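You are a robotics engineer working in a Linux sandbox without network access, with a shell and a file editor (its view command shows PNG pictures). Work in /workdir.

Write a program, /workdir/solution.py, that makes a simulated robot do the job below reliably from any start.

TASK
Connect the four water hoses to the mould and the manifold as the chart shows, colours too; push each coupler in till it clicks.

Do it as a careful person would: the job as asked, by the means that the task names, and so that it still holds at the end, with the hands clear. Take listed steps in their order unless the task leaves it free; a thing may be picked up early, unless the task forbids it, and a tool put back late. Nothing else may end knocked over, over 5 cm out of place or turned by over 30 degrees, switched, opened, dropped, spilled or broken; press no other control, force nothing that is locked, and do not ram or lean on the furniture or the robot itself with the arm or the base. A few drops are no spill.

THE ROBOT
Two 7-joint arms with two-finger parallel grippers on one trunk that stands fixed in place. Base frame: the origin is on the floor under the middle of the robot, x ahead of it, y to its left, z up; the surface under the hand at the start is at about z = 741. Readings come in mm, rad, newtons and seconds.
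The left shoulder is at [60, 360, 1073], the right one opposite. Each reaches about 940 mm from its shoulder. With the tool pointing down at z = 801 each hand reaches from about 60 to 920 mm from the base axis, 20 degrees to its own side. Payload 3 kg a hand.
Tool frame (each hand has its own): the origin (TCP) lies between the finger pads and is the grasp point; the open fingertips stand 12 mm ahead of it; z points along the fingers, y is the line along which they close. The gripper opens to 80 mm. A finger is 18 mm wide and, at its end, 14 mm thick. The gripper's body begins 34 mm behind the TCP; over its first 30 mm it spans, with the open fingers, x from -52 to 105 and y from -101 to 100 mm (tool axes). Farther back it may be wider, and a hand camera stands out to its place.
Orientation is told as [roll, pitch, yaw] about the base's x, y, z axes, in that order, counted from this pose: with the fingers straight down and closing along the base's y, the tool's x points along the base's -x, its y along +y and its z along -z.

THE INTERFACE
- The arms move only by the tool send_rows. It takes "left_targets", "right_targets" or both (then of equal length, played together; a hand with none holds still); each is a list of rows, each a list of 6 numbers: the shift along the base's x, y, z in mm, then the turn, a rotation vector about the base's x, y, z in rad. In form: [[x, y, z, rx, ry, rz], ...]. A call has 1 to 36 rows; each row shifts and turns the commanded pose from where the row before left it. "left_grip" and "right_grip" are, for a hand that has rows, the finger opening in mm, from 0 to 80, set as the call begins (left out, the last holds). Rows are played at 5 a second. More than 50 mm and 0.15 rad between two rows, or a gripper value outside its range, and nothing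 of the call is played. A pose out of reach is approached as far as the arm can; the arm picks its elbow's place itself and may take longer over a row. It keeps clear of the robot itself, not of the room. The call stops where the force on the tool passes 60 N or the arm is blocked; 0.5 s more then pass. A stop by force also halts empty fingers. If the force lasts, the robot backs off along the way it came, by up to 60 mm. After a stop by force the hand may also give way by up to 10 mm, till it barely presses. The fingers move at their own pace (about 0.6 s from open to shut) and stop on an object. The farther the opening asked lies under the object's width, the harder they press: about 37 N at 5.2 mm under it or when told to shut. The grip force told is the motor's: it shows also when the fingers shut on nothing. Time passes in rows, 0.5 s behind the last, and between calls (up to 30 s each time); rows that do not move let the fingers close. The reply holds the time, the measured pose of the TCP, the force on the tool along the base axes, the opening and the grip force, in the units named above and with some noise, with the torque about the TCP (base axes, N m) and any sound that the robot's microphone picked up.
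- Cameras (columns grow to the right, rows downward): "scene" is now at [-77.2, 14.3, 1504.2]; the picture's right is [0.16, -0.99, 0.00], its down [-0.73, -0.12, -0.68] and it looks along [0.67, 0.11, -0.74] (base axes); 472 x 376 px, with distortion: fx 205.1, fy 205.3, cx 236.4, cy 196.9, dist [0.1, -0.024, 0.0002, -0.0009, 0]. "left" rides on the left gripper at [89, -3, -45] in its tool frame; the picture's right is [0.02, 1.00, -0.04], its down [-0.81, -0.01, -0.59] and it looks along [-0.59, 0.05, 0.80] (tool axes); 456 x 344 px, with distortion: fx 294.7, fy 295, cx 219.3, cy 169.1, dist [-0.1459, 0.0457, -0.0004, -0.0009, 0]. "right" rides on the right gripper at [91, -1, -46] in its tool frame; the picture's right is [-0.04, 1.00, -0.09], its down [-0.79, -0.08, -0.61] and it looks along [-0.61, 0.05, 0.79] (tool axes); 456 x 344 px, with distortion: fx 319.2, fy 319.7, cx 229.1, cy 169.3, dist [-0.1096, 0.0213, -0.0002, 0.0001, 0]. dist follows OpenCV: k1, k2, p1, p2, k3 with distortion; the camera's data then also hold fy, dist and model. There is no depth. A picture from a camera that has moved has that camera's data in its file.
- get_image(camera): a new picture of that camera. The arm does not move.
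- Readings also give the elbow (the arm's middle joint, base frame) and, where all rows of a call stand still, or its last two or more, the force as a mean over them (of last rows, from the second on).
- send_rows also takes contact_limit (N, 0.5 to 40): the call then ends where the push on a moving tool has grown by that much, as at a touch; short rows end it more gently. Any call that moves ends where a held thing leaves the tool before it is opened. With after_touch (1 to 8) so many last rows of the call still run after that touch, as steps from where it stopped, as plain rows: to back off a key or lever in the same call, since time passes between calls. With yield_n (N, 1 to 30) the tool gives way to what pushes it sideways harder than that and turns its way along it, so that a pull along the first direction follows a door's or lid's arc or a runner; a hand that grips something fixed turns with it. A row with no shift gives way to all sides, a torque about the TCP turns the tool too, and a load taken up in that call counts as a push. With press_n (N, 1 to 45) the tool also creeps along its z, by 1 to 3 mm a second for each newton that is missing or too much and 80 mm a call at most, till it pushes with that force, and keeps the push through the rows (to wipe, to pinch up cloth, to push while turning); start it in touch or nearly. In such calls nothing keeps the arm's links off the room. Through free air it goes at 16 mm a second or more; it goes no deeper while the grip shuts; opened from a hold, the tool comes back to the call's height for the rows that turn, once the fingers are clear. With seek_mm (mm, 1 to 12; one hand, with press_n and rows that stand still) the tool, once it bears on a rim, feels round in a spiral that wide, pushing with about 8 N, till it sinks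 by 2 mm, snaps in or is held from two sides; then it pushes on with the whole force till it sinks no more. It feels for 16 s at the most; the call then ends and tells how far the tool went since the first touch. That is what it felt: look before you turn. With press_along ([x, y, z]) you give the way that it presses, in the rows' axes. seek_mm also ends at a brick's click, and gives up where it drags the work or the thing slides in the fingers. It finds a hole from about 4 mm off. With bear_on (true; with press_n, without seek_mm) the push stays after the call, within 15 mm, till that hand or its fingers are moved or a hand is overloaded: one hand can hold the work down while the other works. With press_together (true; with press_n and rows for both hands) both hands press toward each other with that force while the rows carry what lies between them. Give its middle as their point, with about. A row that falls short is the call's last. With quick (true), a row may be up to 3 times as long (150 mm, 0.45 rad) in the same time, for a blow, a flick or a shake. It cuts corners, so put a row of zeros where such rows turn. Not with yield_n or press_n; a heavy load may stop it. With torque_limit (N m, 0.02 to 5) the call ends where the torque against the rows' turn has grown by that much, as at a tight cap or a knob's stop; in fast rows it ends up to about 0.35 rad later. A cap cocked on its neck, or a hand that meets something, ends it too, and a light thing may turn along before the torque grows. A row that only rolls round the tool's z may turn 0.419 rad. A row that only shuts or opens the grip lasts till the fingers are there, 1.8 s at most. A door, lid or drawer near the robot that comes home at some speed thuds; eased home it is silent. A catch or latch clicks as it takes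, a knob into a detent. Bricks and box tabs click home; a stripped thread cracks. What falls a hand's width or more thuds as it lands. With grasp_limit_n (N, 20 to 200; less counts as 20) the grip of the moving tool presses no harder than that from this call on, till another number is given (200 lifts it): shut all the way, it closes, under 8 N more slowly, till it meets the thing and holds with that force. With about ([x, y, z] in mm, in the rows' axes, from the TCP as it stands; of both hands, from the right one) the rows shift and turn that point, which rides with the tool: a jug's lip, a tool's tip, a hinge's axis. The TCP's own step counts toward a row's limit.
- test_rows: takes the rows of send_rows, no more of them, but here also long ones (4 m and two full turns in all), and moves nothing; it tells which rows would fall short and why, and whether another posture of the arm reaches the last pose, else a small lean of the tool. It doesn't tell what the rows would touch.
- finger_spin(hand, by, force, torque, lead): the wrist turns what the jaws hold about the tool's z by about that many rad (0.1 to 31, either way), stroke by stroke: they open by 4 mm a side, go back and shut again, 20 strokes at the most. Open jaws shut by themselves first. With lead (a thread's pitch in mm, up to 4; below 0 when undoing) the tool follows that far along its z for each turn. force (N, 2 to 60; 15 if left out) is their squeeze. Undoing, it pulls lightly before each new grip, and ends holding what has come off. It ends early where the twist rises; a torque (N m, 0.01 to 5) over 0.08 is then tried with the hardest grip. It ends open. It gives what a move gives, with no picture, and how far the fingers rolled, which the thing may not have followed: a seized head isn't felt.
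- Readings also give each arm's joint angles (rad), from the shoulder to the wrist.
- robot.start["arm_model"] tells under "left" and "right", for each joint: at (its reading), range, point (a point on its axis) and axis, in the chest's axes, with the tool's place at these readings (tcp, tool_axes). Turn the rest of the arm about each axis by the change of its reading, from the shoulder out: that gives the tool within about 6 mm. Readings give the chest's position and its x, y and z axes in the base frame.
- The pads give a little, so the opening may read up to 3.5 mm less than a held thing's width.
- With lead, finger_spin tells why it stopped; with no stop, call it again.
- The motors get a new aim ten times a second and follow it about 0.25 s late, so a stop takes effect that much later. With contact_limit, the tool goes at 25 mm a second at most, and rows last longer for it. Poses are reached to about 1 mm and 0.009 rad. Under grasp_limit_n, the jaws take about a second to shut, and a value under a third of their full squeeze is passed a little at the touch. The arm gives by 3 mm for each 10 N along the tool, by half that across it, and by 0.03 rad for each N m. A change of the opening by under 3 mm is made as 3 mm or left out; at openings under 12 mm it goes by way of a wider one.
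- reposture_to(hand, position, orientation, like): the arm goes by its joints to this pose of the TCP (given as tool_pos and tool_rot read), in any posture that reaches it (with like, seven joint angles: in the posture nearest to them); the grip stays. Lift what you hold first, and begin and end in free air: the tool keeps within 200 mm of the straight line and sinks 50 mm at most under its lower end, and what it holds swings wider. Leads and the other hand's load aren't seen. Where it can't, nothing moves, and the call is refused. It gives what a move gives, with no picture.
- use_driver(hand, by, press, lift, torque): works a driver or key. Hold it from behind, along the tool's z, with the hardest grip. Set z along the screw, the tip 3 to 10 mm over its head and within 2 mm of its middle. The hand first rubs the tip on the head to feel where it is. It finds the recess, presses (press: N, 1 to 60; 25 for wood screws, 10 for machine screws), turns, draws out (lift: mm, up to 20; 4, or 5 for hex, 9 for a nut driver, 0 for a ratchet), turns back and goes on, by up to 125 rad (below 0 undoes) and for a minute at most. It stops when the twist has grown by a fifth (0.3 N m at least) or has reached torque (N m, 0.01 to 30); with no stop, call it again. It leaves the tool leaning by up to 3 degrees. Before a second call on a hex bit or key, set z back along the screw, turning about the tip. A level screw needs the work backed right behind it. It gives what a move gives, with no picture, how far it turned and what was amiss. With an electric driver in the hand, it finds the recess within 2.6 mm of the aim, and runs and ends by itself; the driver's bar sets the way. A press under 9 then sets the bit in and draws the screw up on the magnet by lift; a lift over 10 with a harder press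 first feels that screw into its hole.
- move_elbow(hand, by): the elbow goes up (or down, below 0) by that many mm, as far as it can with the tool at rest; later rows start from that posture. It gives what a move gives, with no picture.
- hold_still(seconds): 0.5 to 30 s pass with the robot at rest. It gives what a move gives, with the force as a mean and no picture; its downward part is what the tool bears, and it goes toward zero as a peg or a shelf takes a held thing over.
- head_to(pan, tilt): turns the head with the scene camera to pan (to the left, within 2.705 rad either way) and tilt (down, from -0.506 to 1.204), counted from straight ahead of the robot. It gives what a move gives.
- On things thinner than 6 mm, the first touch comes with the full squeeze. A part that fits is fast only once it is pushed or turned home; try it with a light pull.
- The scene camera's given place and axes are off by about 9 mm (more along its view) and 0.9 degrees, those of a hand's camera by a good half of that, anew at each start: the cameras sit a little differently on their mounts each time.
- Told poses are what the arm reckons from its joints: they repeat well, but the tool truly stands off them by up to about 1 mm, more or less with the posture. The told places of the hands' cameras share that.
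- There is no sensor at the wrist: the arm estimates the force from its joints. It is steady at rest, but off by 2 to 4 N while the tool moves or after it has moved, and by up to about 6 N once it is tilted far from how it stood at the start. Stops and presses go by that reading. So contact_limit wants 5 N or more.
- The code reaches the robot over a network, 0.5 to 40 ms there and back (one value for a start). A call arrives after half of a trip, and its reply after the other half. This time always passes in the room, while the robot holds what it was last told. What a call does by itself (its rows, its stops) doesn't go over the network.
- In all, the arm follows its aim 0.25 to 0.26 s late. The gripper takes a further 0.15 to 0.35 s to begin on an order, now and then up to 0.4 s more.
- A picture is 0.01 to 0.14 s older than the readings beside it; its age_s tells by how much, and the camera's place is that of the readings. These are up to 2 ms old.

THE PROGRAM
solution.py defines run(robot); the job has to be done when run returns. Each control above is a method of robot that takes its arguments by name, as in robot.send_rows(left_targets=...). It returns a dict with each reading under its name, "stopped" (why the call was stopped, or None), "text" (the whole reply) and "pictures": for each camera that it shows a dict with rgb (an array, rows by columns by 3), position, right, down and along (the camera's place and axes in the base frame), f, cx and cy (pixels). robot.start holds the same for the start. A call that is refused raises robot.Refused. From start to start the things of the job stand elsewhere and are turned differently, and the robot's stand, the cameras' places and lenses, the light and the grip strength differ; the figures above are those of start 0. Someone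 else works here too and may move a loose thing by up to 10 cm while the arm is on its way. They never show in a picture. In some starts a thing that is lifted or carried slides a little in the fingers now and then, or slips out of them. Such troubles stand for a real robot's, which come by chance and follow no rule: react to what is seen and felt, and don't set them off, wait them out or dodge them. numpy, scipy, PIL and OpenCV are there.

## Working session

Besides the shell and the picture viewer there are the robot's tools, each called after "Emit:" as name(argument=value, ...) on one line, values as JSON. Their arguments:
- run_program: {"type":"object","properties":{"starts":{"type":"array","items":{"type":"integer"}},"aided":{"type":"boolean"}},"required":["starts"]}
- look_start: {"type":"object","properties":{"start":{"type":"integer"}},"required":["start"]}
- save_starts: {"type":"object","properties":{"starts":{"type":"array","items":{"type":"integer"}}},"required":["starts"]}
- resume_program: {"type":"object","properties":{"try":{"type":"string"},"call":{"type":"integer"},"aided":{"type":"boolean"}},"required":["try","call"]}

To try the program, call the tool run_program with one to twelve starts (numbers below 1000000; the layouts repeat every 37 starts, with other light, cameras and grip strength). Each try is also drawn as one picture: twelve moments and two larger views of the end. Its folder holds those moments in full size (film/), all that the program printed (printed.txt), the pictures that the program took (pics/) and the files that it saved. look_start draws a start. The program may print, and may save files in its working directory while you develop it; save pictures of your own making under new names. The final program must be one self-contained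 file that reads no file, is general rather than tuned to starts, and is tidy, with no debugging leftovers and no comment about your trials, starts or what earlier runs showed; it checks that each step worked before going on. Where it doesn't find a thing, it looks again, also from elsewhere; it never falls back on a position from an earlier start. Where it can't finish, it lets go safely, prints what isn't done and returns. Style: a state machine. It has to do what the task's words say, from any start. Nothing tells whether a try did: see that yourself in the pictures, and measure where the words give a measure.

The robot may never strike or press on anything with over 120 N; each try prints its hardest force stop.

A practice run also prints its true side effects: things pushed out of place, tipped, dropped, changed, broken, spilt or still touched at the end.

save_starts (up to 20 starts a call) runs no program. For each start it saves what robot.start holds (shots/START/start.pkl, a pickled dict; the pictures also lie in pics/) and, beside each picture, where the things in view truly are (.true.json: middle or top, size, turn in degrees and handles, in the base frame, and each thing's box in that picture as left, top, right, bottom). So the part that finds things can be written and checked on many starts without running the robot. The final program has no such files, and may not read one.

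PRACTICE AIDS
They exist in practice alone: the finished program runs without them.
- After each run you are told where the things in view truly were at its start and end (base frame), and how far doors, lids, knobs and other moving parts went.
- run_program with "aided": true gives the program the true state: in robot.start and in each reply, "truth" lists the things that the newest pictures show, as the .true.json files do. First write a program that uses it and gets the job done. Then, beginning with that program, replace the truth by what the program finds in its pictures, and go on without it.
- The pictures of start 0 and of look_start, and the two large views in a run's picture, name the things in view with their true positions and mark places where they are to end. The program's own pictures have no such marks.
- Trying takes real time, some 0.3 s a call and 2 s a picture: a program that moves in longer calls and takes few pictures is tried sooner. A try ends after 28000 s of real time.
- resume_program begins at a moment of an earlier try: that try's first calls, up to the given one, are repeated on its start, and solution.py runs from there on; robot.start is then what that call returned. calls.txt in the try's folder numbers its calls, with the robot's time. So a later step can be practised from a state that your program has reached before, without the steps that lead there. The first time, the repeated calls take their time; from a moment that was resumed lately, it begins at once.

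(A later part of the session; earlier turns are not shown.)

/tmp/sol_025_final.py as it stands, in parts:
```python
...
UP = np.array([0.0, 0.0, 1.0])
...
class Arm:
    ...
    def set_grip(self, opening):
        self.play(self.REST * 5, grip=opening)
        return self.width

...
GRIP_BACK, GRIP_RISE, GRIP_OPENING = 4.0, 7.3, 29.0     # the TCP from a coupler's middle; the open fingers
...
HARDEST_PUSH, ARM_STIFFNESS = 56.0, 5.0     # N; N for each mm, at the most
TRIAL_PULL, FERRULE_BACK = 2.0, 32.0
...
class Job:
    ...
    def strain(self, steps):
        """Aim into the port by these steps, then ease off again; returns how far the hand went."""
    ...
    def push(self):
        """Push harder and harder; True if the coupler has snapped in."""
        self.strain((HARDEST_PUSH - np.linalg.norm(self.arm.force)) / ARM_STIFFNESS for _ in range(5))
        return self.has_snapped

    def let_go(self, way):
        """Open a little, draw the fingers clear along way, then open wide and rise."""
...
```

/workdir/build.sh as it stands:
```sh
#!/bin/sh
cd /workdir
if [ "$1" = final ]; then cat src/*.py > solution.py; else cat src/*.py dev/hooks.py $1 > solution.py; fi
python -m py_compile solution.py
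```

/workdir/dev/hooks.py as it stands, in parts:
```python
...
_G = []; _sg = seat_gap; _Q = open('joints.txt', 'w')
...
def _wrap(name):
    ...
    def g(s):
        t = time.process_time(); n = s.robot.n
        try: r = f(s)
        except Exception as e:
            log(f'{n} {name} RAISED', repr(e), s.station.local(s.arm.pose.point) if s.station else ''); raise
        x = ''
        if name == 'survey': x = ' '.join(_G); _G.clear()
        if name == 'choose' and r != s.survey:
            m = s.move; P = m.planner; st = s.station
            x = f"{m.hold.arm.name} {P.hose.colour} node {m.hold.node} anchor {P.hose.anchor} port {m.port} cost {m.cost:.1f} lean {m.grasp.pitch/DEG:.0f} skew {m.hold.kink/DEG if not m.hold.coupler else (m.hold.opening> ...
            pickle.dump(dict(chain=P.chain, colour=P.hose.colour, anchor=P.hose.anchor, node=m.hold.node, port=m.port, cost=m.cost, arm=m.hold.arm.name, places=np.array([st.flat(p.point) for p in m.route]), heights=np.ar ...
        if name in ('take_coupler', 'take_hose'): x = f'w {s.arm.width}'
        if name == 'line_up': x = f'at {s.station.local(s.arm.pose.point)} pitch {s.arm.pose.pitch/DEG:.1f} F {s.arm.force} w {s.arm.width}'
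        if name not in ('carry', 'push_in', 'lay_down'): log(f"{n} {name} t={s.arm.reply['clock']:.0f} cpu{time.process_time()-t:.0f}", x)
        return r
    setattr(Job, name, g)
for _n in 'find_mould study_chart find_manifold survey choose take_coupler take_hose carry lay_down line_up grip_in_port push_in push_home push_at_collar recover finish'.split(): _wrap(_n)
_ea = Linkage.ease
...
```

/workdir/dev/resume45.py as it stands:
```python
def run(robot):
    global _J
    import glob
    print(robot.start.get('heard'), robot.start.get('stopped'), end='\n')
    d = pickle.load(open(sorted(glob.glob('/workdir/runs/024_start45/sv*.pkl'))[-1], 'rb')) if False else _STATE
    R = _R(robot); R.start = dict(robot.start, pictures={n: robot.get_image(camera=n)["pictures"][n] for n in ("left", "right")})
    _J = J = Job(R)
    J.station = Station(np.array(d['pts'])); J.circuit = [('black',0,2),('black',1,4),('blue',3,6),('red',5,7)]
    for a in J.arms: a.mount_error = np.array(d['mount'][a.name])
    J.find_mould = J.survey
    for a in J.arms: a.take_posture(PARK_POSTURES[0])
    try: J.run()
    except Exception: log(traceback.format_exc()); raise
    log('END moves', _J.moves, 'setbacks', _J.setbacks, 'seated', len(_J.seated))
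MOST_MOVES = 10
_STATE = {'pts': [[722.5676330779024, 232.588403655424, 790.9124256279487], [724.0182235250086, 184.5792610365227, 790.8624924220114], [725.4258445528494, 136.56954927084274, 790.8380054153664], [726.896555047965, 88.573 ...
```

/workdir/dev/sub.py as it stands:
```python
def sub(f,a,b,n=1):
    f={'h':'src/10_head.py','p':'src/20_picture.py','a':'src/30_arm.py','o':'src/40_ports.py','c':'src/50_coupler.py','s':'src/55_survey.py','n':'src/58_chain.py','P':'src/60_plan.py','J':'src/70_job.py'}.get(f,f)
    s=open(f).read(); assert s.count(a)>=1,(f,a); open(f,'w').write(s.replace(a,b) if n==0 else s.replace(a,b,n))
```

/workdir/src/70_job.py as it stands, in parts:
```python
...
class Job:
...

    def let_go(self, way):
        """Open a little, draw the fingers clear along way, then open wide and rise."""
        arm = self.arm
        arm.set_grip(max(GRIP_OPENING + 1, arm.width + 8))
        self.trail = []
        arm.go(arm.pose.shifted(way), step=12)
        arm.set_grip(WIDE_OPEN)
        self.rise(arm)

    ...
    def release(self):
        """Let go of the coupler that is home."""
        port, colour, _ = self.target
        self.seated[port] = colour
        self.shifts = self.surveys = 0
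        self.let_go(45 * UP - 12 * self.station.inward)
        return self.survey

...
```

```bash
cd /workdir && awk '($1>=18 && $1<=40) || ($1>=62 && $1<=82) || ($1>=107 && $1<=116) || ($1>=185 && $1<=196) || ($1>=222 && $1<=232) || ($1>=303 && $1<=314)' runs/026_start45/joints.txt | cut -d'|' -f1,2,3,4 | awk '{print $1,$3,$12,$13,$14,"|",$16,$17,$18,"|",$20}'
```

```text
19 r 680.5 -211.8 997.1 | -2.5 0.5 2.8 | 28.5
20 r 715.4 -211.4 827.6 | -2.6 0.0 1.2 | 28.5
21 r 720.4 -210.5 798.1 | -3.3 1.0 0.4 | 28.5
22 r 720.3 -210.5 798.1 | -3.2 1.1 0.6 | 18.9
23 r 723.3 -210.5 798.2 | -24.8 -4.3 1.9 | 18.9
24 r 723.4 -210.5 798.3 | -44.1 -9.1 4.9 | 18.9
25 r 723.4 -210.5 798.3 | -50.7 -10.7 5.4 | 18.9
26 r 723.4 -210.5 798.3 | -53.8 -11.5 6.1 | 18.9
27 r 723.4 -210.5 798.3 | -53.8 -11.4 6.1 | 18.9
28 r 723.2 -210.5 798.2 | -2.1 -1.8 0.1 | 18.9
29 r 721.3 -210.7 798.6 | -2.0 0.0 0.2 | 18.9
30 r 721.3 -210.7 798.6 | -2.0 0.0 0.2 | 18.9
31 r 721.3 -209.9 798.6 | -2.7 0.2 0.1 | 29.1
32 r 688.9 -212.4 798.1 | -1.2 1.3 0.6 | 29.1
33 r 688.2 -212.0 798.2 | -2.1 1.5 0.6 | 29.1
34 r 688.2 -211.9 798.1 | -2.1 1.7 0.7 | 10.6
35 r 693.2 -211.6 798.1 | -17.6 -3.9 2.8 | 10.6
36 r 693.1 -211.9 798.3 | -3.8 -1.0 0.8 | 10.6
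37 r 693.3 -211.8 797.4 | -4.4 0.6 0.5 | 29.4
38 r 680.8 -212.3 842.6 | -3.0 -0.1 -0.8 | 29.4
39 r 680.8 -212.1 842.5 | -3.1 -0.1 -0.8 | 79.7
40 r 680.7 -212.6 941.4 | -1.7 2.0 0.7 | 79.7
62 r 720.3 -211.0 797.2 | -2.0 0.2 1.2 | 29.4
63 r 721.4 -210.6 798.4 | -1.4 1.9 1.3 | 29.4
64 r 721.6 -210.7 798.4 | -0.6 -0.6 1.9 | 18.2
65 r 723.4 -210.5 798.4 | -27.8 -4.5 4.3 | 16.6
66 r 723.5 -210.4 798.5 | -47.1 -9.0 7.5 | 16.6
67 r 723.5 -210.4 798.5 | -50.0 -9.5 8.0 | 16.6
68 r 723.6 -210.4 798.5 | -53.3 -10.4 8.4 | 16.6
69 r 723.6 -210.4 798.5 | -53.2 -10.4 8.3 | 16.6
70 r 723.3 -210.5 798.4 | -1.1 1.5 1.7 | 16.6
71 r 721.0 -210.8 798.4 | -1.3 0.4 0.7 | 16.6
72 r 721.1 -210.8 798.4 | -1.3 0.4 0.7 | 16.6
73 r 720.7 -210.9 798.4 | -1.2 1.1 1.3 | 28.8
74 r 688.9 -211.5 797.7 | -1.9 -0.2 1.2 | 28.8
75 r 687.9 -211.4 797.4 | -1.6 -0.2 0.7 | 28.8
76 r 689.0 -211.8 797.6 | -3.5 0.5 0.3 | 28.8
77 r 688.3 -211.8 798.8 | -1.7 0.6 0.5 | 28.8
78 r 688.3 -211.6 798.1 | -1.9 1.2 1.4 | 28.8
79 r 688.3 -211.7 797.9 | -2.2 1.4 2.0 | 10.6
80 r 693.3 -211.9 797.7 | -21.3 -3.7 4.8 | 10.6
81 r 693.2 -211.9 797.6 | -2.7 0.9 2.0 | 10.6
82 r 693.2 -211.9 797.6 | -3.2 1.2 1.3 | 29.4
107 r 720.1 -211.2 797.6 | -3.0 0.0 1.6 | 28.8
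108 r 720.1 -210.0 798.7 | -3.5 0.7 2.2 | 28.8
109 r 720.4 -210.8 798.7 | -3.4 0.5 2.0 | 17.9
110 r 723.5 -210.8 798.9 | -30.5 -4.5 5.6 | 16.6
111 r 723.6 -210.8 798.9 | -43.2 -7.5 7.6 | 16.6
112 r 723.6 -210.8 799.0 | -52.8 -9.9 9.2 | 16.6
113 r 723.6 -210.7 799.0 | -55.7 -10.8 9.7 | 16.6
114 r 723.6 -210.7 799.0 | -52.8 -10.0 9.0 | 16.6
115 r 723.4 -210.8 798.8 | -7.5 0.6 0.7 | 16.6
116 r 721.8 -210.9 798.5 | -5.1 2.3 0.7 | 16.6
185 r 715.1 -211.1 827.9 | -1.4 0.8 1.3 | 28.8
186 r 720.7 -211.0 798.3 | -2.1 1.3 1.4 | 28.8
187 r 720.7 -210.8 798.4 | -1.9 2.1 1.6 | 17.9
188 r 723.5 -210.8 798.6 | -29.7 -4.2 4.7 | 17.9
189 r 723.6 -210.8 798.6 | -45.2 -6.2 6.8 | 17.9
190 r 723.6 -210.8 798.7 | -51.6 -7.8 7.9 | 17.9
191 r 723.6 -210.8 798.7 | -54.8 -8.6 8.4 | 17.9
192 r 723.6 -210.8 798.7 | -54.8 -8.5 8.3 | 17.9
193 r 723.4 -210.8 798.6 | -6.7 1.4 1.1 | 17.9
194 r 723.4 -210.9 798.6 | -2.0 2.2 1.0 | 17.9
195 r 723.4 -210.8 798.6 | -5.0 1.6 1.1 | 17.9
196 r 723.4 -210.8 798.6 | -3.9 1.1 1.1 | 29.8
222 r 713.7 -8.5 799.0 | -1.4 0.4 2.1 | 29.1
223 r 713.7 -8.2 799.1 | -1.8 2.2 2.0 | 18.9
224 r 717.0 -7.9 798.5 | -21.7 -5.5 5.4 | 18.9
225 r 717.1 -7.9 798.6 | -42.3 -12.0 8.9 | 18.9
226 r 717.2 -7.8 798.6 | -48.4 -14.1 10.0 | 18.9
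227 r 717.2 -7.8 798.6 | -51.4 -15.2 10.5 | 18.9
228 r 717.2 -7.8 798.6 | -51.3 -15.1 10.4 | 18.9
229 r 717.0 -8.3 798.3 | -4.4 1.9 0.6 | 18.9
230 r 715.5 -8.3 798.1 | -4.3 0.3 0.6 | 18.9
231 r 715.5 -8.3 798.1 | -4.3 0.2 0.5 | 18.9
232 r 715.8 -8.5 798.3 | -2.8 0.4 0.9 | 28.8
303 r 719.6 -210.4 797.8 | -1.8 0.7 -0.6 | 28.8
304 r 719.7 -210.7 797.8 | -1.7 0.1 -1.0 | 17.9
305 r 723.2 -210.5 798.0 | -28.9 -5.1 3.1 | 17.9
306 r 723.3 -210.5 798.1 | -44.7 -8.7 5.6 | 17.9
307 r 723.3 -210.5 798.1 | -51.2 -10.1 6.6 | 17.9
308 r 723.3 -210.5 798.1 | -54.5 -10.8 6.9 | 17.9
309 r 723.4 -210.5 798.1 | -54.3 -10.9 7.1 | 17.9
310 r 723.1 -210.5 798.0 | -6.1 1.1 0.5 | 16.6
311 r 723.0 -210.5 798.0 | -2.1 1.3 1.2 | 16.6
312 r 722.5 -210.5 798.2 | -8.4 0.0 2.1 | 16.6
313 r 721.7 -210.8 798.0 | -2.6 2.5 1.2 | 29.8
314 r 711.7 -211.1 842.4 | -2.1 0.4 -0.8 | 29.8
```

```bash
cd /workdir && grep -n -B4 -A1 "push_at_collar" runs/024_start45/log.txt | cut -c1-250 | head -70; diff <(sed -n '/def strain/,/def let_go/p' runs/024_start45/solution.py) <(sed -n '/def strain/,/def let_go/p' src/70_job.py)
```

```text
11-     ['the right tool went since the first touch: [3.7, 0.2, 0.2]', 'stopped in row 3 (right hand): it sank and bears again, or is held from two sides; the commanded pose is now the measured one']
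12-    call 100 stopped=it sank and bears again, or is held from two sides heard=None F=[-2.6, -0.6, -0.1] at [ -12.3 -256.9   59.7] w=18.9
13-100 push_home t=142 cpu0 
14-    call 107 stopped=None heard=snap F=[-2.2, 1.2, 0.1] at [ -12.4 -256.9   59.6] w=29.1
15:106 push_at_collar t=152 cpu0 
16-116 survey t=173 cpu2 6:-1.1/0.93
--
23-     ['the left tool went since the first touch: [3.3, -0.3, -0.1]', 'stopped in row 3 (left hand): it sank and bears again, or is held from two sides; the commanded pose is now the measured one']
24-    call 154 stopped=it sank and bears again, or is held from two sides heard=None F=[-4.1, -0.8, -1.5] at [-13.7 -24.4  59.2] w=18.9
25-154 push_home t=231 cpu0 
26-    call 161 stopped=None heard=snap F=[0.1, -0.8, -0.9] at [-12.7 -24.2  58.9] w=29.1
27:160 push_at_collar t=242 cpu0 
28-171 survey t=263 cpu2 3:-0.9/0.94 6:-1.1/0.92
--
35-     ['the right tool went since the first touch: [2.4, -0.1, 0.2]', 'stopped in row 3 (right hand): it sank and bears again, or is held from two sides; the commanded pose is now the measured one']
36-    call 211 stopped=it sank and bears again, or is held from two sides heard=None F=[-7.2, 0.0, 0.9] at [ -13.4 -323.    58.7] w=18.9
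37-211 push_home t=321 cpu0 
38-    call 218 stopped=None heard=snap F=[-2.1, -0.7, 3.3] at [ -12.5 -323.1   58.7] w=29.1
39:217 push_at_collar t=332 cpu0 
40-228 survey t=354 cpu2 3:-0.6/0.95 6:-1.1/0.93 7:-0.6/0.99
--
47-     ['the left tool went since the first touch: [3.7, -0.1, -0.2]', 'stopped in row 3 (left hand): it sank and bears again, or is held from two sides; the commanded pose is now the measured one']
48-    call 268 stopped=it sank and bears again, or is held from two sides heard=None F=[-7.2, -0.1, 0.9] at [ -13.4 -120.    58.4] w=18.9
49-268 push_home t=412 cpu0 
50-    call 275 stopped=None heard=snap F=[-1.2, -1.4, 0.2] at [ -12.3 -120.4   58.5] w=29.1
51:274 push_at_collar t=425 cpu0 
52-287 survey t=446 cpu2 3:-0.6/0.95 6:-1.2/0.93 5:0.1/0.98 7:-0.8/0.99
--
89-     ['the left tool went since the first touch: [3.3, -0.1, 0.2]', 'stopped in row 3 (left hand): it sank and bears again, or is held from two sides; the commanded pose is now the measured one']
90-    call 463 stopped=it sank and bears again, or is held from two sides heard=None F=[-2.9, -1.0, -0.4] at [-13.4 -72.4  59.4] w=18.9
91-463 push_home t=865 cpu0 
92-    call 470 stopped=None heard=snap F=[0.1, -1.5, 0.2] at [-12.4 -72.4  59.1] w=29.1
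93:469 push_at_collar t=876 cpu0 
94-480 survey t=897 cpu2 4:-0.1/0.70 3:-0.8/0.94 6:-1.1/0.93 5:0.0/0.98 7:-0.6/0.99
--
101-     ['the left tool went since the first touch: [2.7, 0.0, 0.5]', 'stopped in row 3 (left hand): it sank and bears again, or is held from two sides; the commanded pose is now the measured one']
102-    call 519 stopped=it sank and bears again, or is held from two sides heard=None F=[-5.4, -0.6, -0.6] at [-13.7  71.9  58.8] w=18.9
103-519 push_home t=951 cpu0 
104-    call 526 stopped=None heard=snap F=[0.0, -0.8, -0.2] at [-12.9  72.1  58.5] w=29.1
105:525 push_at_collar t=962 cpu0 
106-536 survey t=982 cpu2 1:0.1/0.74 4:0.4/0.71 3:-0.5/0.94 6:-1.4/0.93 5:0.4/0.98 7:-0.9/0.99
--
113-     ['the left tool went since the first touch: [2.7, 0.3, 0.5]', 'stopped in row 3 (left hand): it sank and bears again, or is held from two sides; the commanded pose is now the measured one']
114-    call 575 stopped=it sank and bears again, or is held from two sides heard=None F=[-4.1, -2.3, 0.1] at [-13.7  23.9  58.7] w=18.9
115-575 push_home t=1048 cpu0 
116-    call 582 stopped=None heard=snap F=[0.3, -2.1, -0.6] at [-12.7  23.9  58.5] w=29.1
117:581 push_at_collar t=1060 cpu0 
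118-592 survey t=1081 cpu2 2:0.0/0.76 1:0.1/0.75 4:-0.1/0.71 3:-0.5/0.93 6:-1.4/0.92 5:0.1/0.98 7:-0.6/0.99
--
125-     ['the left tool went since the first touch: [4.6, -0.2, 0.5]', 'stopped in row 3 (left hand): it sank and bears again, or is held from two sides; the commanded pose is now the measured one']
126-    call 633 stopped=it sank and bears again, or is held from two sides heard=None F=[-0.9, -1.4, -0.3] at [-12.7 119.6  59.5] w=18.9
127-633 push_home t=1146 cpu0 
128-    call 640 stopped=None heard=snap F=[0.3, -1.6, 0.7] at [-12.7 119.7  59.2] w=29.1
129:639 push_at_collar t=1156 cpu0 
130-649 survey t=1176 cpu0 0:-0.1/0.77 2:-0.1/0.74 1:0.1/0.75 4:0.1/0.72 3:-0.6/0.93 6:-1.5/0.93 5:0.1/0.98 7:-1.0/0.99
```

```bash
cd /workdir && f(){ awk -v a=$2 -v b=$3 '($1>=a && $1<=b)' runs/$1/joints.txt | awk '{print $1,$3,$12,$13,$14,"|",$16,$17,$18,"|",$20}'; echo; }; f 024_start45 96 116; f 024_start45 152 166;  f 024_start45 573 590; grep -n -B3 -A1 "push_at_collar" runs/021_start39/log.txt runs/021_start89/log.txt runs/024_start130/log.txt runs/022_start131/log.txt runs/021_start38/log.txt | grep -v "tool went" | cut -c1-200
```

```text
96 r 699.0 -145.4 798.6 | -0.8 0.8 1.1 | 18.9
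97 r 700.0 -145.0 798.1 | -1.0 1.2 1.1 | 18.9
98 r 700.0 -145.0 798.2 | -1.0 1.2 1.1 | 18.9
99 r 698.9 -144.9 798.8 | -1.2 -1.2 -0.1 | 18.9
100 r 721.6 -144.6 798.5 | -2.6 -0.6 -0.1 | 18.9
101 r 721.7 -144.5 798.7 | -38.2 -10.1 6.7 | 18.9
102 r 721.8 -144.5 798.7 | -47.4 -10.7 7.9 | 18.9
103 r 721.8 -144.5 798.7 | -50.6 -11.6 8.4 | 18.9
104 r 721.8 -144.5 798.7 | -53.8 -12.6 9.0 | 18.9
105 r 721.8 -144.5 798.7 | -53.8 -12.5 9.0 | 18.9
106 r 721.6 -144.6 798.4 | -2.5 0.5 0.0 | 18.9
107 r 721.5 -144.6 798.4 | -2.2 1.2 0.1 | 29.1
108 r 686.4 -146.7 798.1 | -2.7 0.8 1.1 | 29.1
109 r 686.5 -145.5 798.1 | -1.3 0.8 1.5 | 29.1
110 r 686.5 -146.0 797.5 | -1.2 0.2 1.6 | 10.6
111 r 691.2 -145.6 797.5 | -24.6 -5.8 2.9 | 10.6
112 r 691.1 -145.7 797.5 | -6.2 -0.8 0.8 | 10.6
113 r 691.0 -145.7 797.4 | -1.2 2.0 0.9 | 29.8
114 r 679.5 -145.4 842.8 | -1.7 0.2 0.3 | 29.8
115 r 679.5 -145.4 842.6 | -1.4 0.2 0.4 | 80.0
116 r 679.6 -145.7 941.4 | 0.5 0.4 0.6 | 80.0

152 l 666.7 87.4 807.3 | 1.3 -1.2 -0.5 | 18.9
153 l 691.8 87.5 798.8 | 0.5 -1.3 -0.1 | 18.9
154 l 713.2 87.8 798.0 | -4.1 -0.8 -1.5 | 18.9
155 l 714.4 87.9 798.0 | -35.7 7.8 3.8 | 18.9
156 l 714.4 87.9 798.1 | -47.6 10.6 5.7 | 18.9
157 l 714.4 87.9 798.1 | -50.5 11.3 6.3 | 18.9
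158 l 714.5 87.9 798.1 | -54.3 13.8 6.9 | 18.9
159 l 714.5 87.9 798.1 | -54.2 14.0 7.2 | 18.9
160 l 714.2 87.9 797.8 | -10.1 1.4 0.4 | 18.9
161 l 714.2 88.0 797.7 | 0.1 -0.8 -0.9 | 29.1
162 l 681.5 88.0 798.3 | 0.2 -0.6 -0.1 | 29.1
163 l 680.3 86.8 798.1 | -0.1 -0.5 -0.4 | 29.1
164 l 679.1 86.9 798.1 | -0.2 0.0 0.2 | 29.1
165 l 679.2 87.0 798.0 | -0.6 0.4 0.0 | 10.6
166 l 683.8 87.2 797.8 | -20.9 5.6 2.7 | 10.6

573 l 690.2 136.5 797.9 | 0.2 -0.6 -0.5 | 18.9
574 l 690.5 136.1 797.1 | -0.1 -1.1 0.6 | 18.9
575 l 711.8 136.1 797.5 | -4.1 -2.3 0.1 | 18.9
576 l 713.0 135.9 797.6 | -36.2 5.8 4.7 | 18.9
577 l 713.0 135.9 797.7 | -48.0 8.7 6.4 | 18.9
578 l 713.0 135.9 797.7 | -51.2 9.6 6.7 | 18.9
579 l 713.1 135.9 797.7 | -54.1 10.4 7.2 | 18.9
580 l 713.1 135.9 797.7 | -54.1 10.3 7.1 | 18.9
581 l 712.8 135.9 797.4 | -7.1 -1.3 0.8 | 18.9
582 l 712.8 136.1 797.3 | 0.3 -2.1 -0.6 | 29.1
583 l 679.6 135.3 797.9 | -1.6 -1.5 0.7 | 29.1
584 l 678.8 135.5 797.9 | -0.7 -1.9 0.5 | 29.1
585 l 677.8 135.6 798.1 | -1.2 -0.5 0.4 | 29.1
586 l 677.8 135.1 798.1 | 0.8 -3.2 -0.2 | 10.6
587 l 682.5 135.0 797.8 | -17.2 1.3 0.1 | 10.6
588 l 682.4 135.0 797.7 | -1.1 -2.1 -0.4 | 10.6
589 l 682.7 135.2 798.2 | -0.3 -1.5 -0.6 | 29.8
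590 l 670.6 135.4 842.7 | -0.6 -0.4 0.9 | 29.8

runs/021_start39/log.txt-12-    call 99 stopped=it sank and bears again, or is held from two sides heard=None F=[-0.6, -0.4, 0.1] at [ -15.2 -257.    59.1] w=18.6
runs/021_start39/log.txt-13-99 push_home t=154 cpu0 
runs/021_start39/log.txt-14-    call 114 stopped=None heard=snap F=[-35.6, -10.7, 7.3] at [ -42.8 -256.7   60.1] w=10.2
runs/021_start39/log.txt:15:105 push_at_collar t=168 cpu0 
runs/021_start39/log.txt-16-119 survey t=188 cpu2 6:-2.1/0.98
--
runs/021_start39/log.txt-32-    call 203 stopped=it sank and bears again, or is held from two sides heard=None F=[-3.5, -0.2, 1.7] at [ -16.1 -322.9   58.9] w=18.6
runs/021_start39/log.txt-33-203 push_home t=333 cpu0 
runs/021_start39/log.txt-34-    call 215 stopped=None heard=snap F=[-36.7, -6.4, 9.3] at [ -42.8 -323.    60. ] w=10.2
runs/021_start39/log.txt:35:209 push_at_collar t=345 cpu0 
runs/021_start39/log.txt-36-220 survey t=366 cpu2 3:-1.4/0.96 6:-2.2/0.98 7:-1.4/0.99
--
runs/021_start39/log.txt-44-    call 258 stopped=it sank and bears again, or is held from two sides heard=None F=[-2.9, 2.0, 1.3] at [ -16.7 -120.    58.3] w=18.6
runs/021_start39/log.txt-45-258 push_home t=427 cpu0 
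runs/021_start39/log.txt-46-    call 272 stopped=None heard=snap F=[-34.0, 12.4, 7.9] at [ -42.9 -120.3   60. ] w=10.2
runs/021_start39/log.txt:47:264 push_at_collar t=441 cpu0 
runs/021_start39/log.txt-48-277 survey t=465 cpu2 3:-1.5/0.96 6:-2.0/0.98 5:-0.5/0.99 7:-1.4/0.99
--
runs/021_start89/log.txt-25-    call 187 stopped=it sank and bears again, or is held from two sides heard=None F=[-4.9, 1.9, -0.4] at [ -13.1 -258.2   59.7] w=16.7
runs/021_start89/log.txt-26-187 push_home t=338 cpu0 
runs/021_start89/log.txt-27-    call 194 stopped=None heard=snap F=[1.3, 1.2, 0.5] at [ -12.3 -258.    59.5] w=28.6
runs/021_start89/log.txt:28:193 push_at_collar t=349 cpu0 
runs/021_start89/log.txt-29-204 survey t=370 cpu2 3:-0.4/0.93 6:-2.2/0.94
--
runs/021_start89/log.txt-100-    call 588 stopped=it sank and bears again, or is held from two sides heard=None F=[-1.9, -0.2, -0.9] at [-12.7 120.   61.6] w=18.5
runs/021_start89/log.txt-101-588 push_home t=1098 cpu0 
runs/021_start89/log.txt-102-    call 600 stopped=None heard=snap F=[-23.3, 5.2, 10.5] at [-45.7 119.4  64.4] w=6.4
runs/021_start89/log.txt:103:594 push_at_collar t=1109 cpu0 
runs/021_start89/log.txt-104-605 survey t=1130 cpu0 0:-1.4/0.70 2:-1.5/0.64 1:-1.4/0.70 4:-1.9/0.66 3:-2.1/0.93 6:-2.2/0.96 5:-1.4/0.99 7:-1.4/0.99
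--
runs/024_start130/log.txt-72-    call 359 stopped=it sank and bears again, or is held from two sides heard=None F=[-3.2, -2.2, 0.2] at [-16.3 -72.   59.1] w=18.6
runs/024_start130/log.txt-73-359 push_home t=646 cpu0 
runs/024_start130/log.txt-74-    call 374 stopped=None heard=snap F=[-31.5, -11.7, 7.2] at [-42.6 -71.8  60.1] w=10.2
runs/024_start130/log.txt:75:365 push_at_collar t=661 cpu0 
runs/024_start130/log.txt-76-379 survey t=681 cpu2 4:1.5/0.73 3:1.0/0.94 6:-1.5/0.95 5:0.8/0.99 7:-0.9/1.00
--
runs/022_start131/log.txt-41-    call 270 stopped=it sank and bears again, or is held from two sides heard=None F=[-2.9, -2.2, -2.6] at [ -13.  -256.5   59.5] w=18.6
runs/022_start131/log.txt-42-270 push_home t=483 cpu0 
runs/022_start131/log.txt-43-    call 277 stopped=None heard=snap F=[-0.7, -1.2, -2.4] at [ -13.  -256.5   59.3] w=28.5
runs/022_start131/log.txt:44:276 push_at_collar t=496 cpu0 
runs/022_start131/log.txt-45-289 survey t=517 cpu2 3:-0.4/0.94 6:-0.5/0.93 5:0.0/0.96 7:0.2/0.99
--
runs/021_start38/log.txt-106-    call 581 stopped=it sank and bears again, or is held from two sides heard=None F=[-5.7, 3.4, 3.1] at [-16.9 120.   59.5] w=18.7
runs/021_start38/log.txt-107-581 push_home t=1067 cpu0 
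runs/021_start38/log.txt-108-    call 596 stopped=None heard=snap F=[-39.3, 12.4, 16.0] at [-44.4 119.7  65.4] w=6.2
runs/021_start38/log.txt:109:587 push_at_collar t=1082 cpu0 
runs/021_start38/log.txt-110-601 survey t=1102 cpu0 0:0.0/0.64 2:0.1/0.57 1:0.1/0.62 4:-0.4/0.56 3:-0.8/0.90 6:-1.4/0.94 5:-0.2/0.98 7:-1.0/1.00
```

```bash
cd /workdir; grep -h "heard=snap" runs/02[0-4]_*/log.txt | sed 's/.*stopped=//; s/ heard.* w=/ w=/' | sort | uniq -c | sort -rn | head -40
```

```text
     48 it sank and bears again, or is held from two sides w=18.7
     43 it sank and bears again, or is held from two sides w=18.6
     40 it sank and bears again, or is held from two sides w=18.8
     39 it sank and bears again, or is held from two sides w=18.9
     37 None w=18.6
     33 it sank and bears again, or is held from two sides w=18.5
     30 None w=18.7
     17 it sank and bears again, or is held from two sides w=18.4
     16 None w=18.9
     15 None w=29.1
     15 None w=18.3
     13 None w=18.5
      9 it sank and bears again, or is held from two sides w=19.1
      9 it sank and bears again, or is held from two sides w=18.3
      9 None w=18.8
      8 None w=19.0
      6 it sank and bears again, or is held from two sides w=19.0
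      5 None w=10.2
      3 it sank and bears again, or is held from two sides w=18.2
      3 None w=18.4
      2 it sank and bears again, or is held from two sides w=16.4
      2 it sank and bears again, or is held from two sides w=16.2
      2 None w=18.0
      2 None w=16.6
      1 it sank and bears again, or is held from two sides w=16.5
      1 it sank and bears again, or is held from two sides w=16.3
      1 it sank and bears again, or is held from two sides w=16.1
      1 None w=6.4
      1 None w=6.2
      1 None w=28.6
      1 None w=28.5
      1 None w=17.1
      1 None w=16.5
      1 None w=16.2
```

```bash
cd /workdir && cp -r src /tmp/src_026 && cat dev/sub.py && cat > /tmp/e.py <<'EOF'
import sys; sys.path.insert(0,'dev')
from sub import sub
sub('J', "HARDEST_PUSH, ARM_STIFFNESS = 56.0, 5.0", "HARDEST_PUSH, ARM_STIFFNESS = 54.0, 5.0")
sub('J', "TRIAL_PULL, FERRULE_BACK = 2.0, 32.0", "TRIAL_PULL, FERRULE_BACK = 4.0, 32.0")
sub('J', """        self.seated = {}            # port: colour
""", """        self.latched = 0            # how many couplers were heard to snap in, and not to pop out again
        self.seated = {}            # port: colour
""")
sub('J', '''        """A coupler is seated if it snapped in, is still there and cannot be the one that was heard to pop."""''',
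 '''        """See which couplers are in their ports.  If fewer are latched, those that may be loose are unsure."""''')
sub('J', """        kept = {port: colour for port, colour in self.seated.items() if port in present}
        self.seated = {} if self.sounds.count("pop") > len(self.seated) - len(kept) else kept
        self.unsure = {port: state for port, state in present.items() if port not in self.seated}
        self.sounds.clear()
""", """        self.latched += self.sounds.count("snap") - self.sounds.count("pop")
        self.sounds.clear()
        sure = [port for port in present if port in self.seated or len(present) <= self.latched]
        self.seated = {port: present[port][1] for port in sure if len(sure) <= self.latched}
        self.unsure = {port: state for port, state in present.items() if port not in self.seated}
""")
sub('J', '''        """Take hold of a coupler that is in its port but perhaps not home."""''',
 '''        """Take hold of the unsure coupler that stands out farthest."""''')
sub('J', """        port, (gap, colour) = self.unsure.popitem()
""", """        port = max(self.unsure, key=self.unsure.get)
        gap, colour = self.unsure[port]
""")
sub('J', """        self.target = port, colour, grasp.point + max(gap, 0) * station.inward
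        return self.push_home
""", """        self.target = port, colour, grasp.point + max(gap, 0) * station.inward
        return self.try_pull

    def try_pull(self):
        \"\"\"A coupler that bears a light pull is latched; one that follows it is pushed in again.\"\"\"
        if self.strain([-TRIAL_PULL]) < -TRIAL_PULL / 3 or "pop" in self.sounds:
            return self.push_in
        self.latched = max(self.latched, len(self.seated) + 1)
        return self.release
""")
sub('J', '''        """Push till the coupler snaps in; one that was in already must bear a light pull instead."""
        was_in = len(self.trail) == 1
        if self.push() or (was_in and self.strain([-TRIAL_PULL]) > -TRIAL_PULL / 2):
            return self.release
        return self.push_at_collar
''', '''        """Push till the coupler snaps in, which it may do only as the fingers open."""
        if not self.push():
            self.arm.set_grip(GRIP_OPENING)
        return self.release if self.has_snapped else self.push_at_collar
''')
sub('J', """        arm, station = self.arm, self.station
        arm.set_grip(GRIP_OPENING)
        behind =""", """        arm, station = self.arm, self.station
        behind =""")
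sub('h', """    survey     -> choose | grip_in_port | finish
    choose     -> take_coupler | take_hose -> carry
    carry      -> lay_down -> survey
    carry      -> line_up -> push_in -> (push_home -> (push_at_collar)) -> release -> survey
    any state  -> recover -> survey, if its step did not work
""", """    survey     -> choose | finish
    survey     -> grip_in_port -> try_pull -> push_in | release, if a coupler may be loose in its port
    choose     -> take_coupler | take_hose -> carry
    carry      -> lay_down -> survey
    carry      -> line_up -> push_in -> (push_home -> (push_at_collar)) -> release -> survey
    any state  -> recover -> survey, if its step did not work
""")
EOF
python /tmp/e.py; diff -r /tmp/src_026 src; grep -n "GRIP_OPENING" src/*.py
```

```text
def sub(f,a,b,n=1):
    f={'h':'src/10_head.py','p':'src/20_picture.py','a':'src/30_arm.py','o':'src/40_ports.py','c':'src/50_coupler.py','s':'src/55_survey.py','n':'src/58_chain.py','P':'src/60_plan.py','J':'src/70_job.py'}.get(f,f)
    s=open(f).read(); assert s.count(a)>=1,(f,a); open(f,'w').write(s.replace(a,b) if n==0 else s.replace(a,b,n))
diff -r /tmp/src_026/10_head.py src/10_head.py
9c9,10
<     survey     -> choose | grip_in_port | finish
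---
>     survey     -> choose | finish
>     survey     -> grip_in_port -> try_pull -> push_in | release, if a coupler may be loose in its port
diff -r /tmp/src_026/70_job.py src/70_job.py
15,16c15,16
< HARDEST_PUSH, ARM_STIFFNESS = 56.0, 5.0     # N; N for each mm, at the most
< TRIAL_PULL, FERRULE_BACK = 2.0, 32.0
---
> HARDEST_PUSH, ARM_STIFFNESS = 54.0, 5.0     # N; N for each mm, at the most
> TRIAL_PULL, FERRULE_BACK = 4.0, 32.0
34a35
>         self.latched = 0            # how many couplers were heard to snap in, and not to pop out again
212c213
<         """A coupler is seated if it snapped in, is still there and cannot be the one that was heard to pop."""
---
>         """See which couplers are in their ports.  If fewer are latched, those that may be loose are unsure."""
219,221c220
<         kept = {port: colour for port, colour in self.seated.items() if port in present}
<         self.seated = {} if self.sounds.count("pop") > len(self.seated) - len(kept) else kept
<         self.unsure = {port: state for port, state in present.items() if port not in self.seated}
---
>         self.latched += self.sounds.count("snap") - self.sounds.count("pop")
222a222,224
>         sure = [port for port in present if port in self.seated or len(present) <= self.latched]
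>         self.seated = {port: present[port][1] for port in sure if len(sure) <= self.latched}
>         self.unsure = {port: state for port, state in present.items() if port not in self.seated}
346c348
<         """Take hold of a coupler that is in its port but perhaps not home."""
---
>         """Take hold of the unsure coupler that stands out farthest."""
349c351,352
<         port, (gap, colour) = self.unsure.popitem()
---
>         port = max(self.unsure, key=self.unsure.get)
>         gap, colour = self.unsure[port]
360c363,370
<         return self.push_home
---
>         return self.try_pull
> 
>     def try_pull(self):
>         """A coupler that bears a light pull is latched; one that follows it is pushed in again."""
>         if self.strain([-TRIAL_PULL]) < -TRIAL_PULL / 3 or "pop" in self.sounds:
>             return self.push_in
>         self.latched = max(self.latched, len(self.seated) + 1)
>         return self.release
376,380c386,389
<         """Push till the coupler snaps in; one that was in already must bear a light pull instead."""
<         was_in = len(self.trail) == 1
<         if self.push() or (was_in and self.strain([-TRIAL_PULL]) > -TRIAL_PULL / 2):
<             return self.release
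<         return self.push_at_collar
---
>         """Push till the coupler snaps in, which it may do only as the fingers open."""
>         if not self.push():
>             self.arm.set_grip(GRIP_OPENING)
>         return self.release if self.has_snapped else self.push_at_collar
385d393
<         arm.set_grip(GRIP_OPENING)
src/60_plan.py:3:GRIP_BACK, GRIP_RISE, GRIP_OPENING = 4.0, 7.3, 29.0     # the TCP from a coupler's middle; the open fingers
src/60_plan.py:141:    def room(self, arm, pose, opening=GRIP_OPENING, also_seated=()):
src/60_plan.py:144:    def leeway(self, pose, own=(), opening=GRIP_OPENING):
src/60_plan.py:180:        opening = max(((GRIP_OPENING if coupler else 18) + 18 * abs(np.sin(skew))) / np.cos(skew), GRIP_OPENING)
src/70_job.py:140:        arm.set_grip(max(GRIP_OPENING + 1, arm.width + 8))
src/70_job.py:359:        arm.must_go(above, grip=GRIP_OPENING)
src/70_job.py:388:            self.arm.set_grip(GRIP_OPENING)
```

```bash
cd /workdir && cat > /tmp/e.py <<'EOF'
import sys; sys.path.insert(0,'dev')
from sub import sub
sub('J', """        self.latched += self.sounds.count("snap") - self.sounds.count("pop")
""", """        self.latched += self.sounds.count("snap") - self.sounds.count("pop")
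        if self.unsure and self.sounds[-1:] != ["pop"]:
            self.latched = max(self.latched, len(self.seated))      # a pull by hand outweighs the count
""")
sub('J', """        if self.strain([-TRIAL_PULL]) < -TRIAL_PULL / 3 or "pop" in self.sounds:
            return self.push_in
        self.latched = max(self.latched, len(self.seated) + 1)
        return self.release
""", """        is_loose = self.strain([-TRIAL_PULL]) < -TRIAL_PULL / 3 or "pop" in self.sounds
        return self.push_in if is_loose else self.release
""")
sub('J', "    def let_go(self, way):", "    def let_go(self, way, play=8.0):")
sub('J', "arm.width + 8))", "arm.width + play))")
sub('J', "self.let_go(45 * UP - 12 * self.station.inward)", "self.let_go(45 * UP - 12 * self.station.inward, play=0.0)")
sub('dev/hooks.py', "grip_in_port push_in", "grip_in_port try_pull push_in")
sub('dev/hooks.py', "x = ' '.join(_G); _G.clear()", "x = ' '.join(_G) + f' L{s.latched} S{len(s.seated)} U{len(s.unsure)}'; _G.clear()")
sub('dev/resume45.py', "J.find_mould = J.survey", "J.find_mould = J.survey; J.latched = 6")
sub('dev/resume45.py', "MOST_MOVES = 10", "MOST_MOVES = 14")
EOF
python /tmp/e.py; ./build.sh dev/resume45.py
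```

```text
(no output)
```

Emit:
resume_program(try="025_start45", call=573)

```text
start 45: the program ran to its end; ended at 1548 s after 327 calls; force stops 0; side effects: none; picture: runs/027_start45/film.png
truly, at the start (base frame, mm): blue water hose middle [525.0, 13.0, 744.0]; blue hose coupler middle [566.0, 209.0, 747.0], turned -41.0 degrees; blue hose coupler middle [617.0, -178.0, 747.0], turned -143.0 degrees; red water hose middle [456.0, 44.0, 744.0]; red hose coupler middle [519.0, 239.0, 747.0], turned -33.0 degrees; red hose coupler middle [544.0, -133.0, 747.0], turned -128.0 degrees; black water hose middle [625.0, 453.0, 744.0]; black hose coupler middle [710.0, 374.0, 747.0], turned -150.0 degrees; black hose coupler middle [660.0, 346.0, 747.0], turned -144.0 degrees; black water hose middle [500.0, -377.0, 744.0]; black hose coupler middle [581.0, -288.0, 747.0], turned -71.0 degrees; black hose coupler middle [629.0, -399.0, 747.0], turned -78.0 degrees
truly, at the end (base frame, mm): blue water hose middle [612.0, -32.0, 770.0]; blue hose coupler middle [715.0, 88.0, 790.0], turned -88.0 degrees; blue hose coupler middle [723.0, -145.0, 790.0], turned -88.0 degrees; red water hose middle [609.0, -112.0, 773.0]; red hose coupler middle [718.0, -8.0, 790.0], turned -88.0 degrees; red hose coupler middle [725.0, -211.0, 790.0], turned -88.0 degrees; black water hose middle [603.0, 180.0, 778.0]; black hose coupler middle [711.0, 232.0, 790.0], turned -88.0 degrees; black hose coupler middle [714.0, 136.0, 790.0], turned -88.0 degrees; black water hose middle [608.0, 108.0, 776.0]; black hose coupler middle [712.0, 184.0, 790.0], turned -88.0 degrees; black hose coupler middle [717.0, 40.0, 790.0], turned -88.0 degrees
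None None
All four hoses are connected.
```

```bash
cd /workdir && grep -v ease runs/027_start45/log.txt | cut -c1-200; f(){ awk -v a=$2 -v b=$3 '($1>=a && $1<=b)' runs/$1/joints.txt | awk '{print $1,$3,$12,$13,$14,"|",$16,$17,$18,"|",$20}'; echo; }; for n in $(grep try_pull runs/027_start45/log.txt | cut -d' ' -f1); do f 027_start45 $n $((n+4)); done
```

```text
2 survey t=1014 cpu0 2:-0.1/0.77 1:-0.1/0.71 4:0.0/0.66 3:-0.6/0.93 6:-1.1/0.93 5:0.1/0.98 7:-0.6/0.99 L6 S0 U7
15 grip_in_port t=1038 cpu0 
    call 27 stopped=None heard=pop F=[-3.1, 0.1, 0.2] at [ -19.5 -120.    58.5] w=18.9
26 try_pull t=1041 cpu0 
     ['the right tool went since the first touch: [2.6, 0.0, 0.3]', 'stopped in row 3 (right hand): it sank and bears again, or is held from two sides; the commanded pose is now the measured one']
    call 29 stopped=it sank and bears again, or is held from two sides heard=None F=[-7.5, -2.1, 0.8] at [ -13.8 -120.2   59.1] w=18.9
    call 36 stopped=None heard=snap F=[-2.9, 0.4, -0.1] at [ -12.6 -120.2   58.7] w=29.1
29 push_home t=1058 cpu0 
40 survey t=1078 cpu0 2:-0.1/0.76 1:-0.4/0.73 4:-0.1/0.72 3:-1.0/0.94 6:-1.1/0.93 5:-0.1/0.98 7:-0.5/0.99 L6 S1 U6
53 grip_in_port t=1102 cpu0 
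    call 65 stopped=None heard=pop F=[-0.8, -1.5, 0.0] at [-19.3  23.8  59.4] w=18.9
64 try_pull t=1105 cpu0 
     ['the left tool went since the first touch: [3.8, 0.3, 0.2]', 'stopped in row 3 (left hand): it sank and bears again, or is held from two sides; the commanded pose is now the measured one']
    call 67 stopped=it sank and bears again, or is held from two sides heard=None F=[-2.4, -3.0, -0.9] at [-12.6  24.   59.9] w=18.9
    call 74 stopped=None heard=snap F=[-0.3, -3.2, -1.9] at [-12.4  24.   59.7] w=28.8
67 push_home t=1121 cpu0 
78 survey t=1144 cpu0 2:-0.1/0.76 1:-0.2/0.74 4:0.1/0.68 3:-0.9/0.93 6:-0.9/0.94 5:0.1/0.98 7:-0.4/0.99 L6 S2 U5
91 grip_in_port t=1165 cpu0 
    call 100 stopped=None heard=pop F=[-0.6, 0.0, 0.9] at [-19.8 -72.3  59. ] w=18.9
99 try_pull t=1168 cpu0 
     ['the left tool went since the first touch: [2.9, 0.2, -0.4]', 'stopped in row 3 (left hand): it sank and bears again, or is held from two sides; the commanded pose is now the measured one']
    call 102 stopped=it sank and bears again, or is held from two sides heard=None F=[-7.4, 0.1, 0.6] at [-13.4 -72.2  58.5] w=18.9
    call 109 stopped=None heard=snap F=[-1.6, -0.5, -0.3] at [-12.6 -72.3  58.5] w=29.1
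102 push_home t=1184 cpu0 
113 survey t=1204 cpu0 2:-0.1/0.75 1:-0.1/0.75 4:0.1/0.71 3:-0.9/0.94 6:-1.2/0.93 5:0.1/0.98 7:-0.9/0.99 L6 S3 U4
126 grip_in_port t=1225 cpu0 
    call 134 stopped=None heard=pop F=[1.6, -2.1, 0.0] at [-19.5  72.2  59. ] w=18.9
133 try_pull t=1228 cpu0 
     ['the left tool went since the first touch: [3.8, 0.0, 0.1]', 'stopped in row 3 (left hand): it sank and bears again, or is held from two sides; the commanded pose is now the measured one']
    call 136 stopped=it sank and bears again, or is held from two sides heard=None F=[-3.5, -0.1, 1.2] at [-12.8  71.7  59. ] w=18.9
    call 143 stopped=None heard=snap F=[-0.2, 0.4, 0.4] at [-11.8  71.6  59. ] w=29.1
136 push_home t=1244 cpu0 
147 survey t=1265 cpu0 2:0.0/0.78 1:0.1/0.75 4:0.0/0.68 3:-0.5/0.94 6:-1.2/0.93 5:0.1/0.98 7:-0.9/0.99 L6 S4 U3
160 grip_in_port t=1290 cpu0 
    call 172 stopped=None heard=pop F=[1.5, -0.7, 0.4] at [-19.3 -24.1  59.5] w=18.9
171 try_pull t=1292 cpu0 
     ['the left tool went since the first touch: [2.7, 0.1, -0.2]', 'stopped in row 3 (left hand): it sank and bears again, or is held from two sides; the commanded pose is now the measured one']
    call 174 stopped=it sank and bears again, or is held from two sides heard=None F=[-4.6, -0.1, 1.6] at [-13.4 -24.2  59.2] w=18.9
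    call 181 stopped=None heard=snap F=[-0.1, -0.6, 0.7] at [-12.6 -24.2  59.3] w=29.1
174 push_home t=1308 cpu0 
185 survey t=1329 cpu0 2:0.0/0.79 1:0.1/0.77 4:0.1/0.69 3:-0.6/0.94 6:-1.4/0.93 5:0.1/0.98 7:-0.9/0.99 L6 S5 U2
198 grip_in_port t=1352 cpu0 
    call 209 stopped=None heard=pop F=[-3.1, 0.8, 0.1] at [ -19.8 -323.    58.6] w=18.9
208 try_pull t=1355 cpu0 
     ['the right tool went since the first touch: [4.0, -0.1, 0.1]', 'stopped in row 3 (right hand): it sank and bears again, or is held from two sides; the commanded pose is now the measured one']
    call 211 stopped=it sank and bears again, or is held from two sides heard=None F=[-7.7, 0.2, 1.7] at [ -12.3 -323.5   58.9] w=18.9
    call 218 stopped=None heard=snap F=[-2.9, -0.4, -0.3] at [ -12.4 -323.5   58.7] w=29.1
211 push_home t=1370 cpu0 
222 survey t=1392 cpu0 2:0.1/0.77 1:0.1/0.75 4:0.4/0.67 3:-0.4/0.94 6:-1.1/0.93 5:0.4/0.97 7:-0.6/0.99 L6 S6 U1
235 grip_in_port t=1417 cpu0 
    call 247 stopped=None heard=pop F=[-2.0, 2.3, 1.9] at [ -19.3 -257.    58.9] w=18.9
246 try_pull t=1420 cpu0 
     ['the right tool went since the first touch: [4.6, 0.1, -0.1]', 'stopped in row 3 (right hand): it sank and bears again, or is held from two sides; the commanded pose is now the measured one']
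    call 249 stopped=it sank and bears again, or is held from two sides heard=None F=[-5.3, -0.8, 1.1] at [ -12.4 -257.1   58.9] w=18.9
    call 256 stopped=None heard=snap F=[-2.2, 0.3, 0.8] at [ -12.4 -257.1   58.8] w=28.8
249 push_home t=1436 cpu0 
260 survey t=1459 cpu1 2:0.0/0.77 1:0.1/0.77 4:0.1/0.70 3:-0.5/0.94 6:-1.1/0.93 5:0.1/0.98 7:-0.6/0.99 L7 S7 U0
273 choose t=1468 cpu0 left black node 0 anchor 2 port 0 cost 0.4 lean 25 skew 0 route [-114  227]@58 [-130  230]@58 [-130  120]@0 [-130  120]@0
    fit bla[-111.   229.2    8.5] h58.3 r0.0 ro0 s1.000 -> bla[-110.7  231.5    7.4] h54.7 r-0.4 ro0 s0.999 q0.90
276 take_coupler t=1485 cpu0 w 18.9
    fit bla[-126.   120.4   86.7] h-0.2 r-0.1 ro0 s0.999 -> bla[-125.5  120.4   87.8] h-0.2 r-0.2 ro0 s0.999 q0.98
294 line_up t=1501 cpu0 at [-35.2 120.   59.2] pitch 24.9 F [-1.3 -0.6 -0.6] w 18.9
     ['the left tool went since the first touch: [4.4, -0.4, 0.7]', 'stopped in row 3 (left hand): it sank and bears again, or is held from two sides; the commanded pose is now the measured one']
    call 300 stopped=it sank and bears again, or is held from two sides heard=None F=[-3.2, -1.4, 0.1] at [-12.5 119.5  59.9] w=18.9
    call 307 stopped=None heard=snap F=[-0.6, -1.5, -0.2] at [-12.5 119.6  59.7] w=29.1
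300 push_home t=1524 cpu0 
311 survey t=1545 cpu0 0:0.2/0.77 2:0.0/0.77 1:0.0/0.77 4:0.1/0.66 3:-0.6/0.94 6:-1.1/0.93 5:0.1/0.98 7:-0.5/0.99 L8 S8 U0
324 finish t=1548 cpu0 
END moves 8 setbacks 0 seated 8
26 r 714.3 -8.1 797.4 | -2.6 -0.7 1.0 | 18.9
27 r 710.3 -7.9 797.3 | -3.1 0.1 0.2 | 18.9
28 r 710.4 -7.9 797.3 | -3.1 0.6 0.2 | 18.9
29 r 716.0 -8.0 797.9 | -7.5 -2.1 0.8 | 18.9
30 r 717.3 -7.8 797.7 | -32.2 -11.2 5.4 | 18.9

64 l 709.7 136.1 798.8 | -0.3 1.0 -0.8 | 18.9
65 l 706.2 135.8 798.2 | -0.8 -1.5 0.0 | 18.9
66 l 706.3 135.8 798.2 | -0.6 -1.3 -0.3 | 18.9
67 l 712.9 136.2 798.7 | -2.4 -3.0 -0.9 | 18.9
68 l 713.0 136.2 798.8 | -30.9 4.0 4.3 | 18.9

99 l 712.8 40.0 798.1 | 0.0 -1.0 0.7 | 18.9
100 l 708.5 39.7 797.8 | -0.6 0.0 0.9 | 18.9
101 l 708.5 39.7 797.7 | -0.6 -0.2 0.8 | 18.9
102 l 714.9 40.0 797.3 | -7.4 0.1 0.6 | 18.9
103 l 715.9 39.8 797.5 | -32.8 8.7 4.7 | 18.9

133 l 708.3 184.0 797.9 | 0.6 -2.7 -0.7 | 18.9
134 l 704.5 184.2 797.8 | 1.6 -2.1 0.0 | 18.9
135 l 704.5 184.2 797.8 | 1.6 -1.5 0.2 | 18.9
136 l 711.2 183.9 797.8 | -3.5 -0.1 1.2 | 18.9
137 l 711.3 183.9 798.0 | -32.4 5.6 6.0 | 18.9

171 l 711.4 87.9 798.4 | -0.5 -0.2 0.4 | 18.9
172 l 707.6 87.9 798.3 | 1.5 -0.7 0.4 | 18.9
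173 l 707.7 87.9 798.3 | 1.4 -0.5 0.4 | 18.9
174 l 713.5 88.0 798.0 | -4.6 -0.1 1.6 | 18.9
175 l 714.5 87.8 798.4 | -32.1 7.7 6.3 | 18.9

208 r 720.4 -210.8 797.7 | -1.7 1.3 -0.1 | 18.9
209 r 716.1 -210.9 797.4 | -3.1 0.8 0.1 | 18.9
210 r 716.1 -210.9 797.4 | -3.1 0.8 0.2 | 18.9
211 r 723.6 -211.1 797.7 | -7.7 0.2 1.7 | 18.9
212 r 723.7 -211.0 797.8 | -35.2 -6.3 5.2 | 18.9

246 r 718.0 -144.9 798.0 | -1.8 1.7 2.0 | 18.9
247 r 714.6 -144.9 797.7 | -2.0 2.3 1.9 | 18.9
248 r 714.6 -144.9 797.7 | -2.0 2.3 2.0 | 18.9
249 r 721.5 -144.8 797.7 | -5.3 -0.8 1.1 | 18.9
250 r 721.6 -144.7 797.9 | -35.5 -8.6 6.5 | 18.9
```

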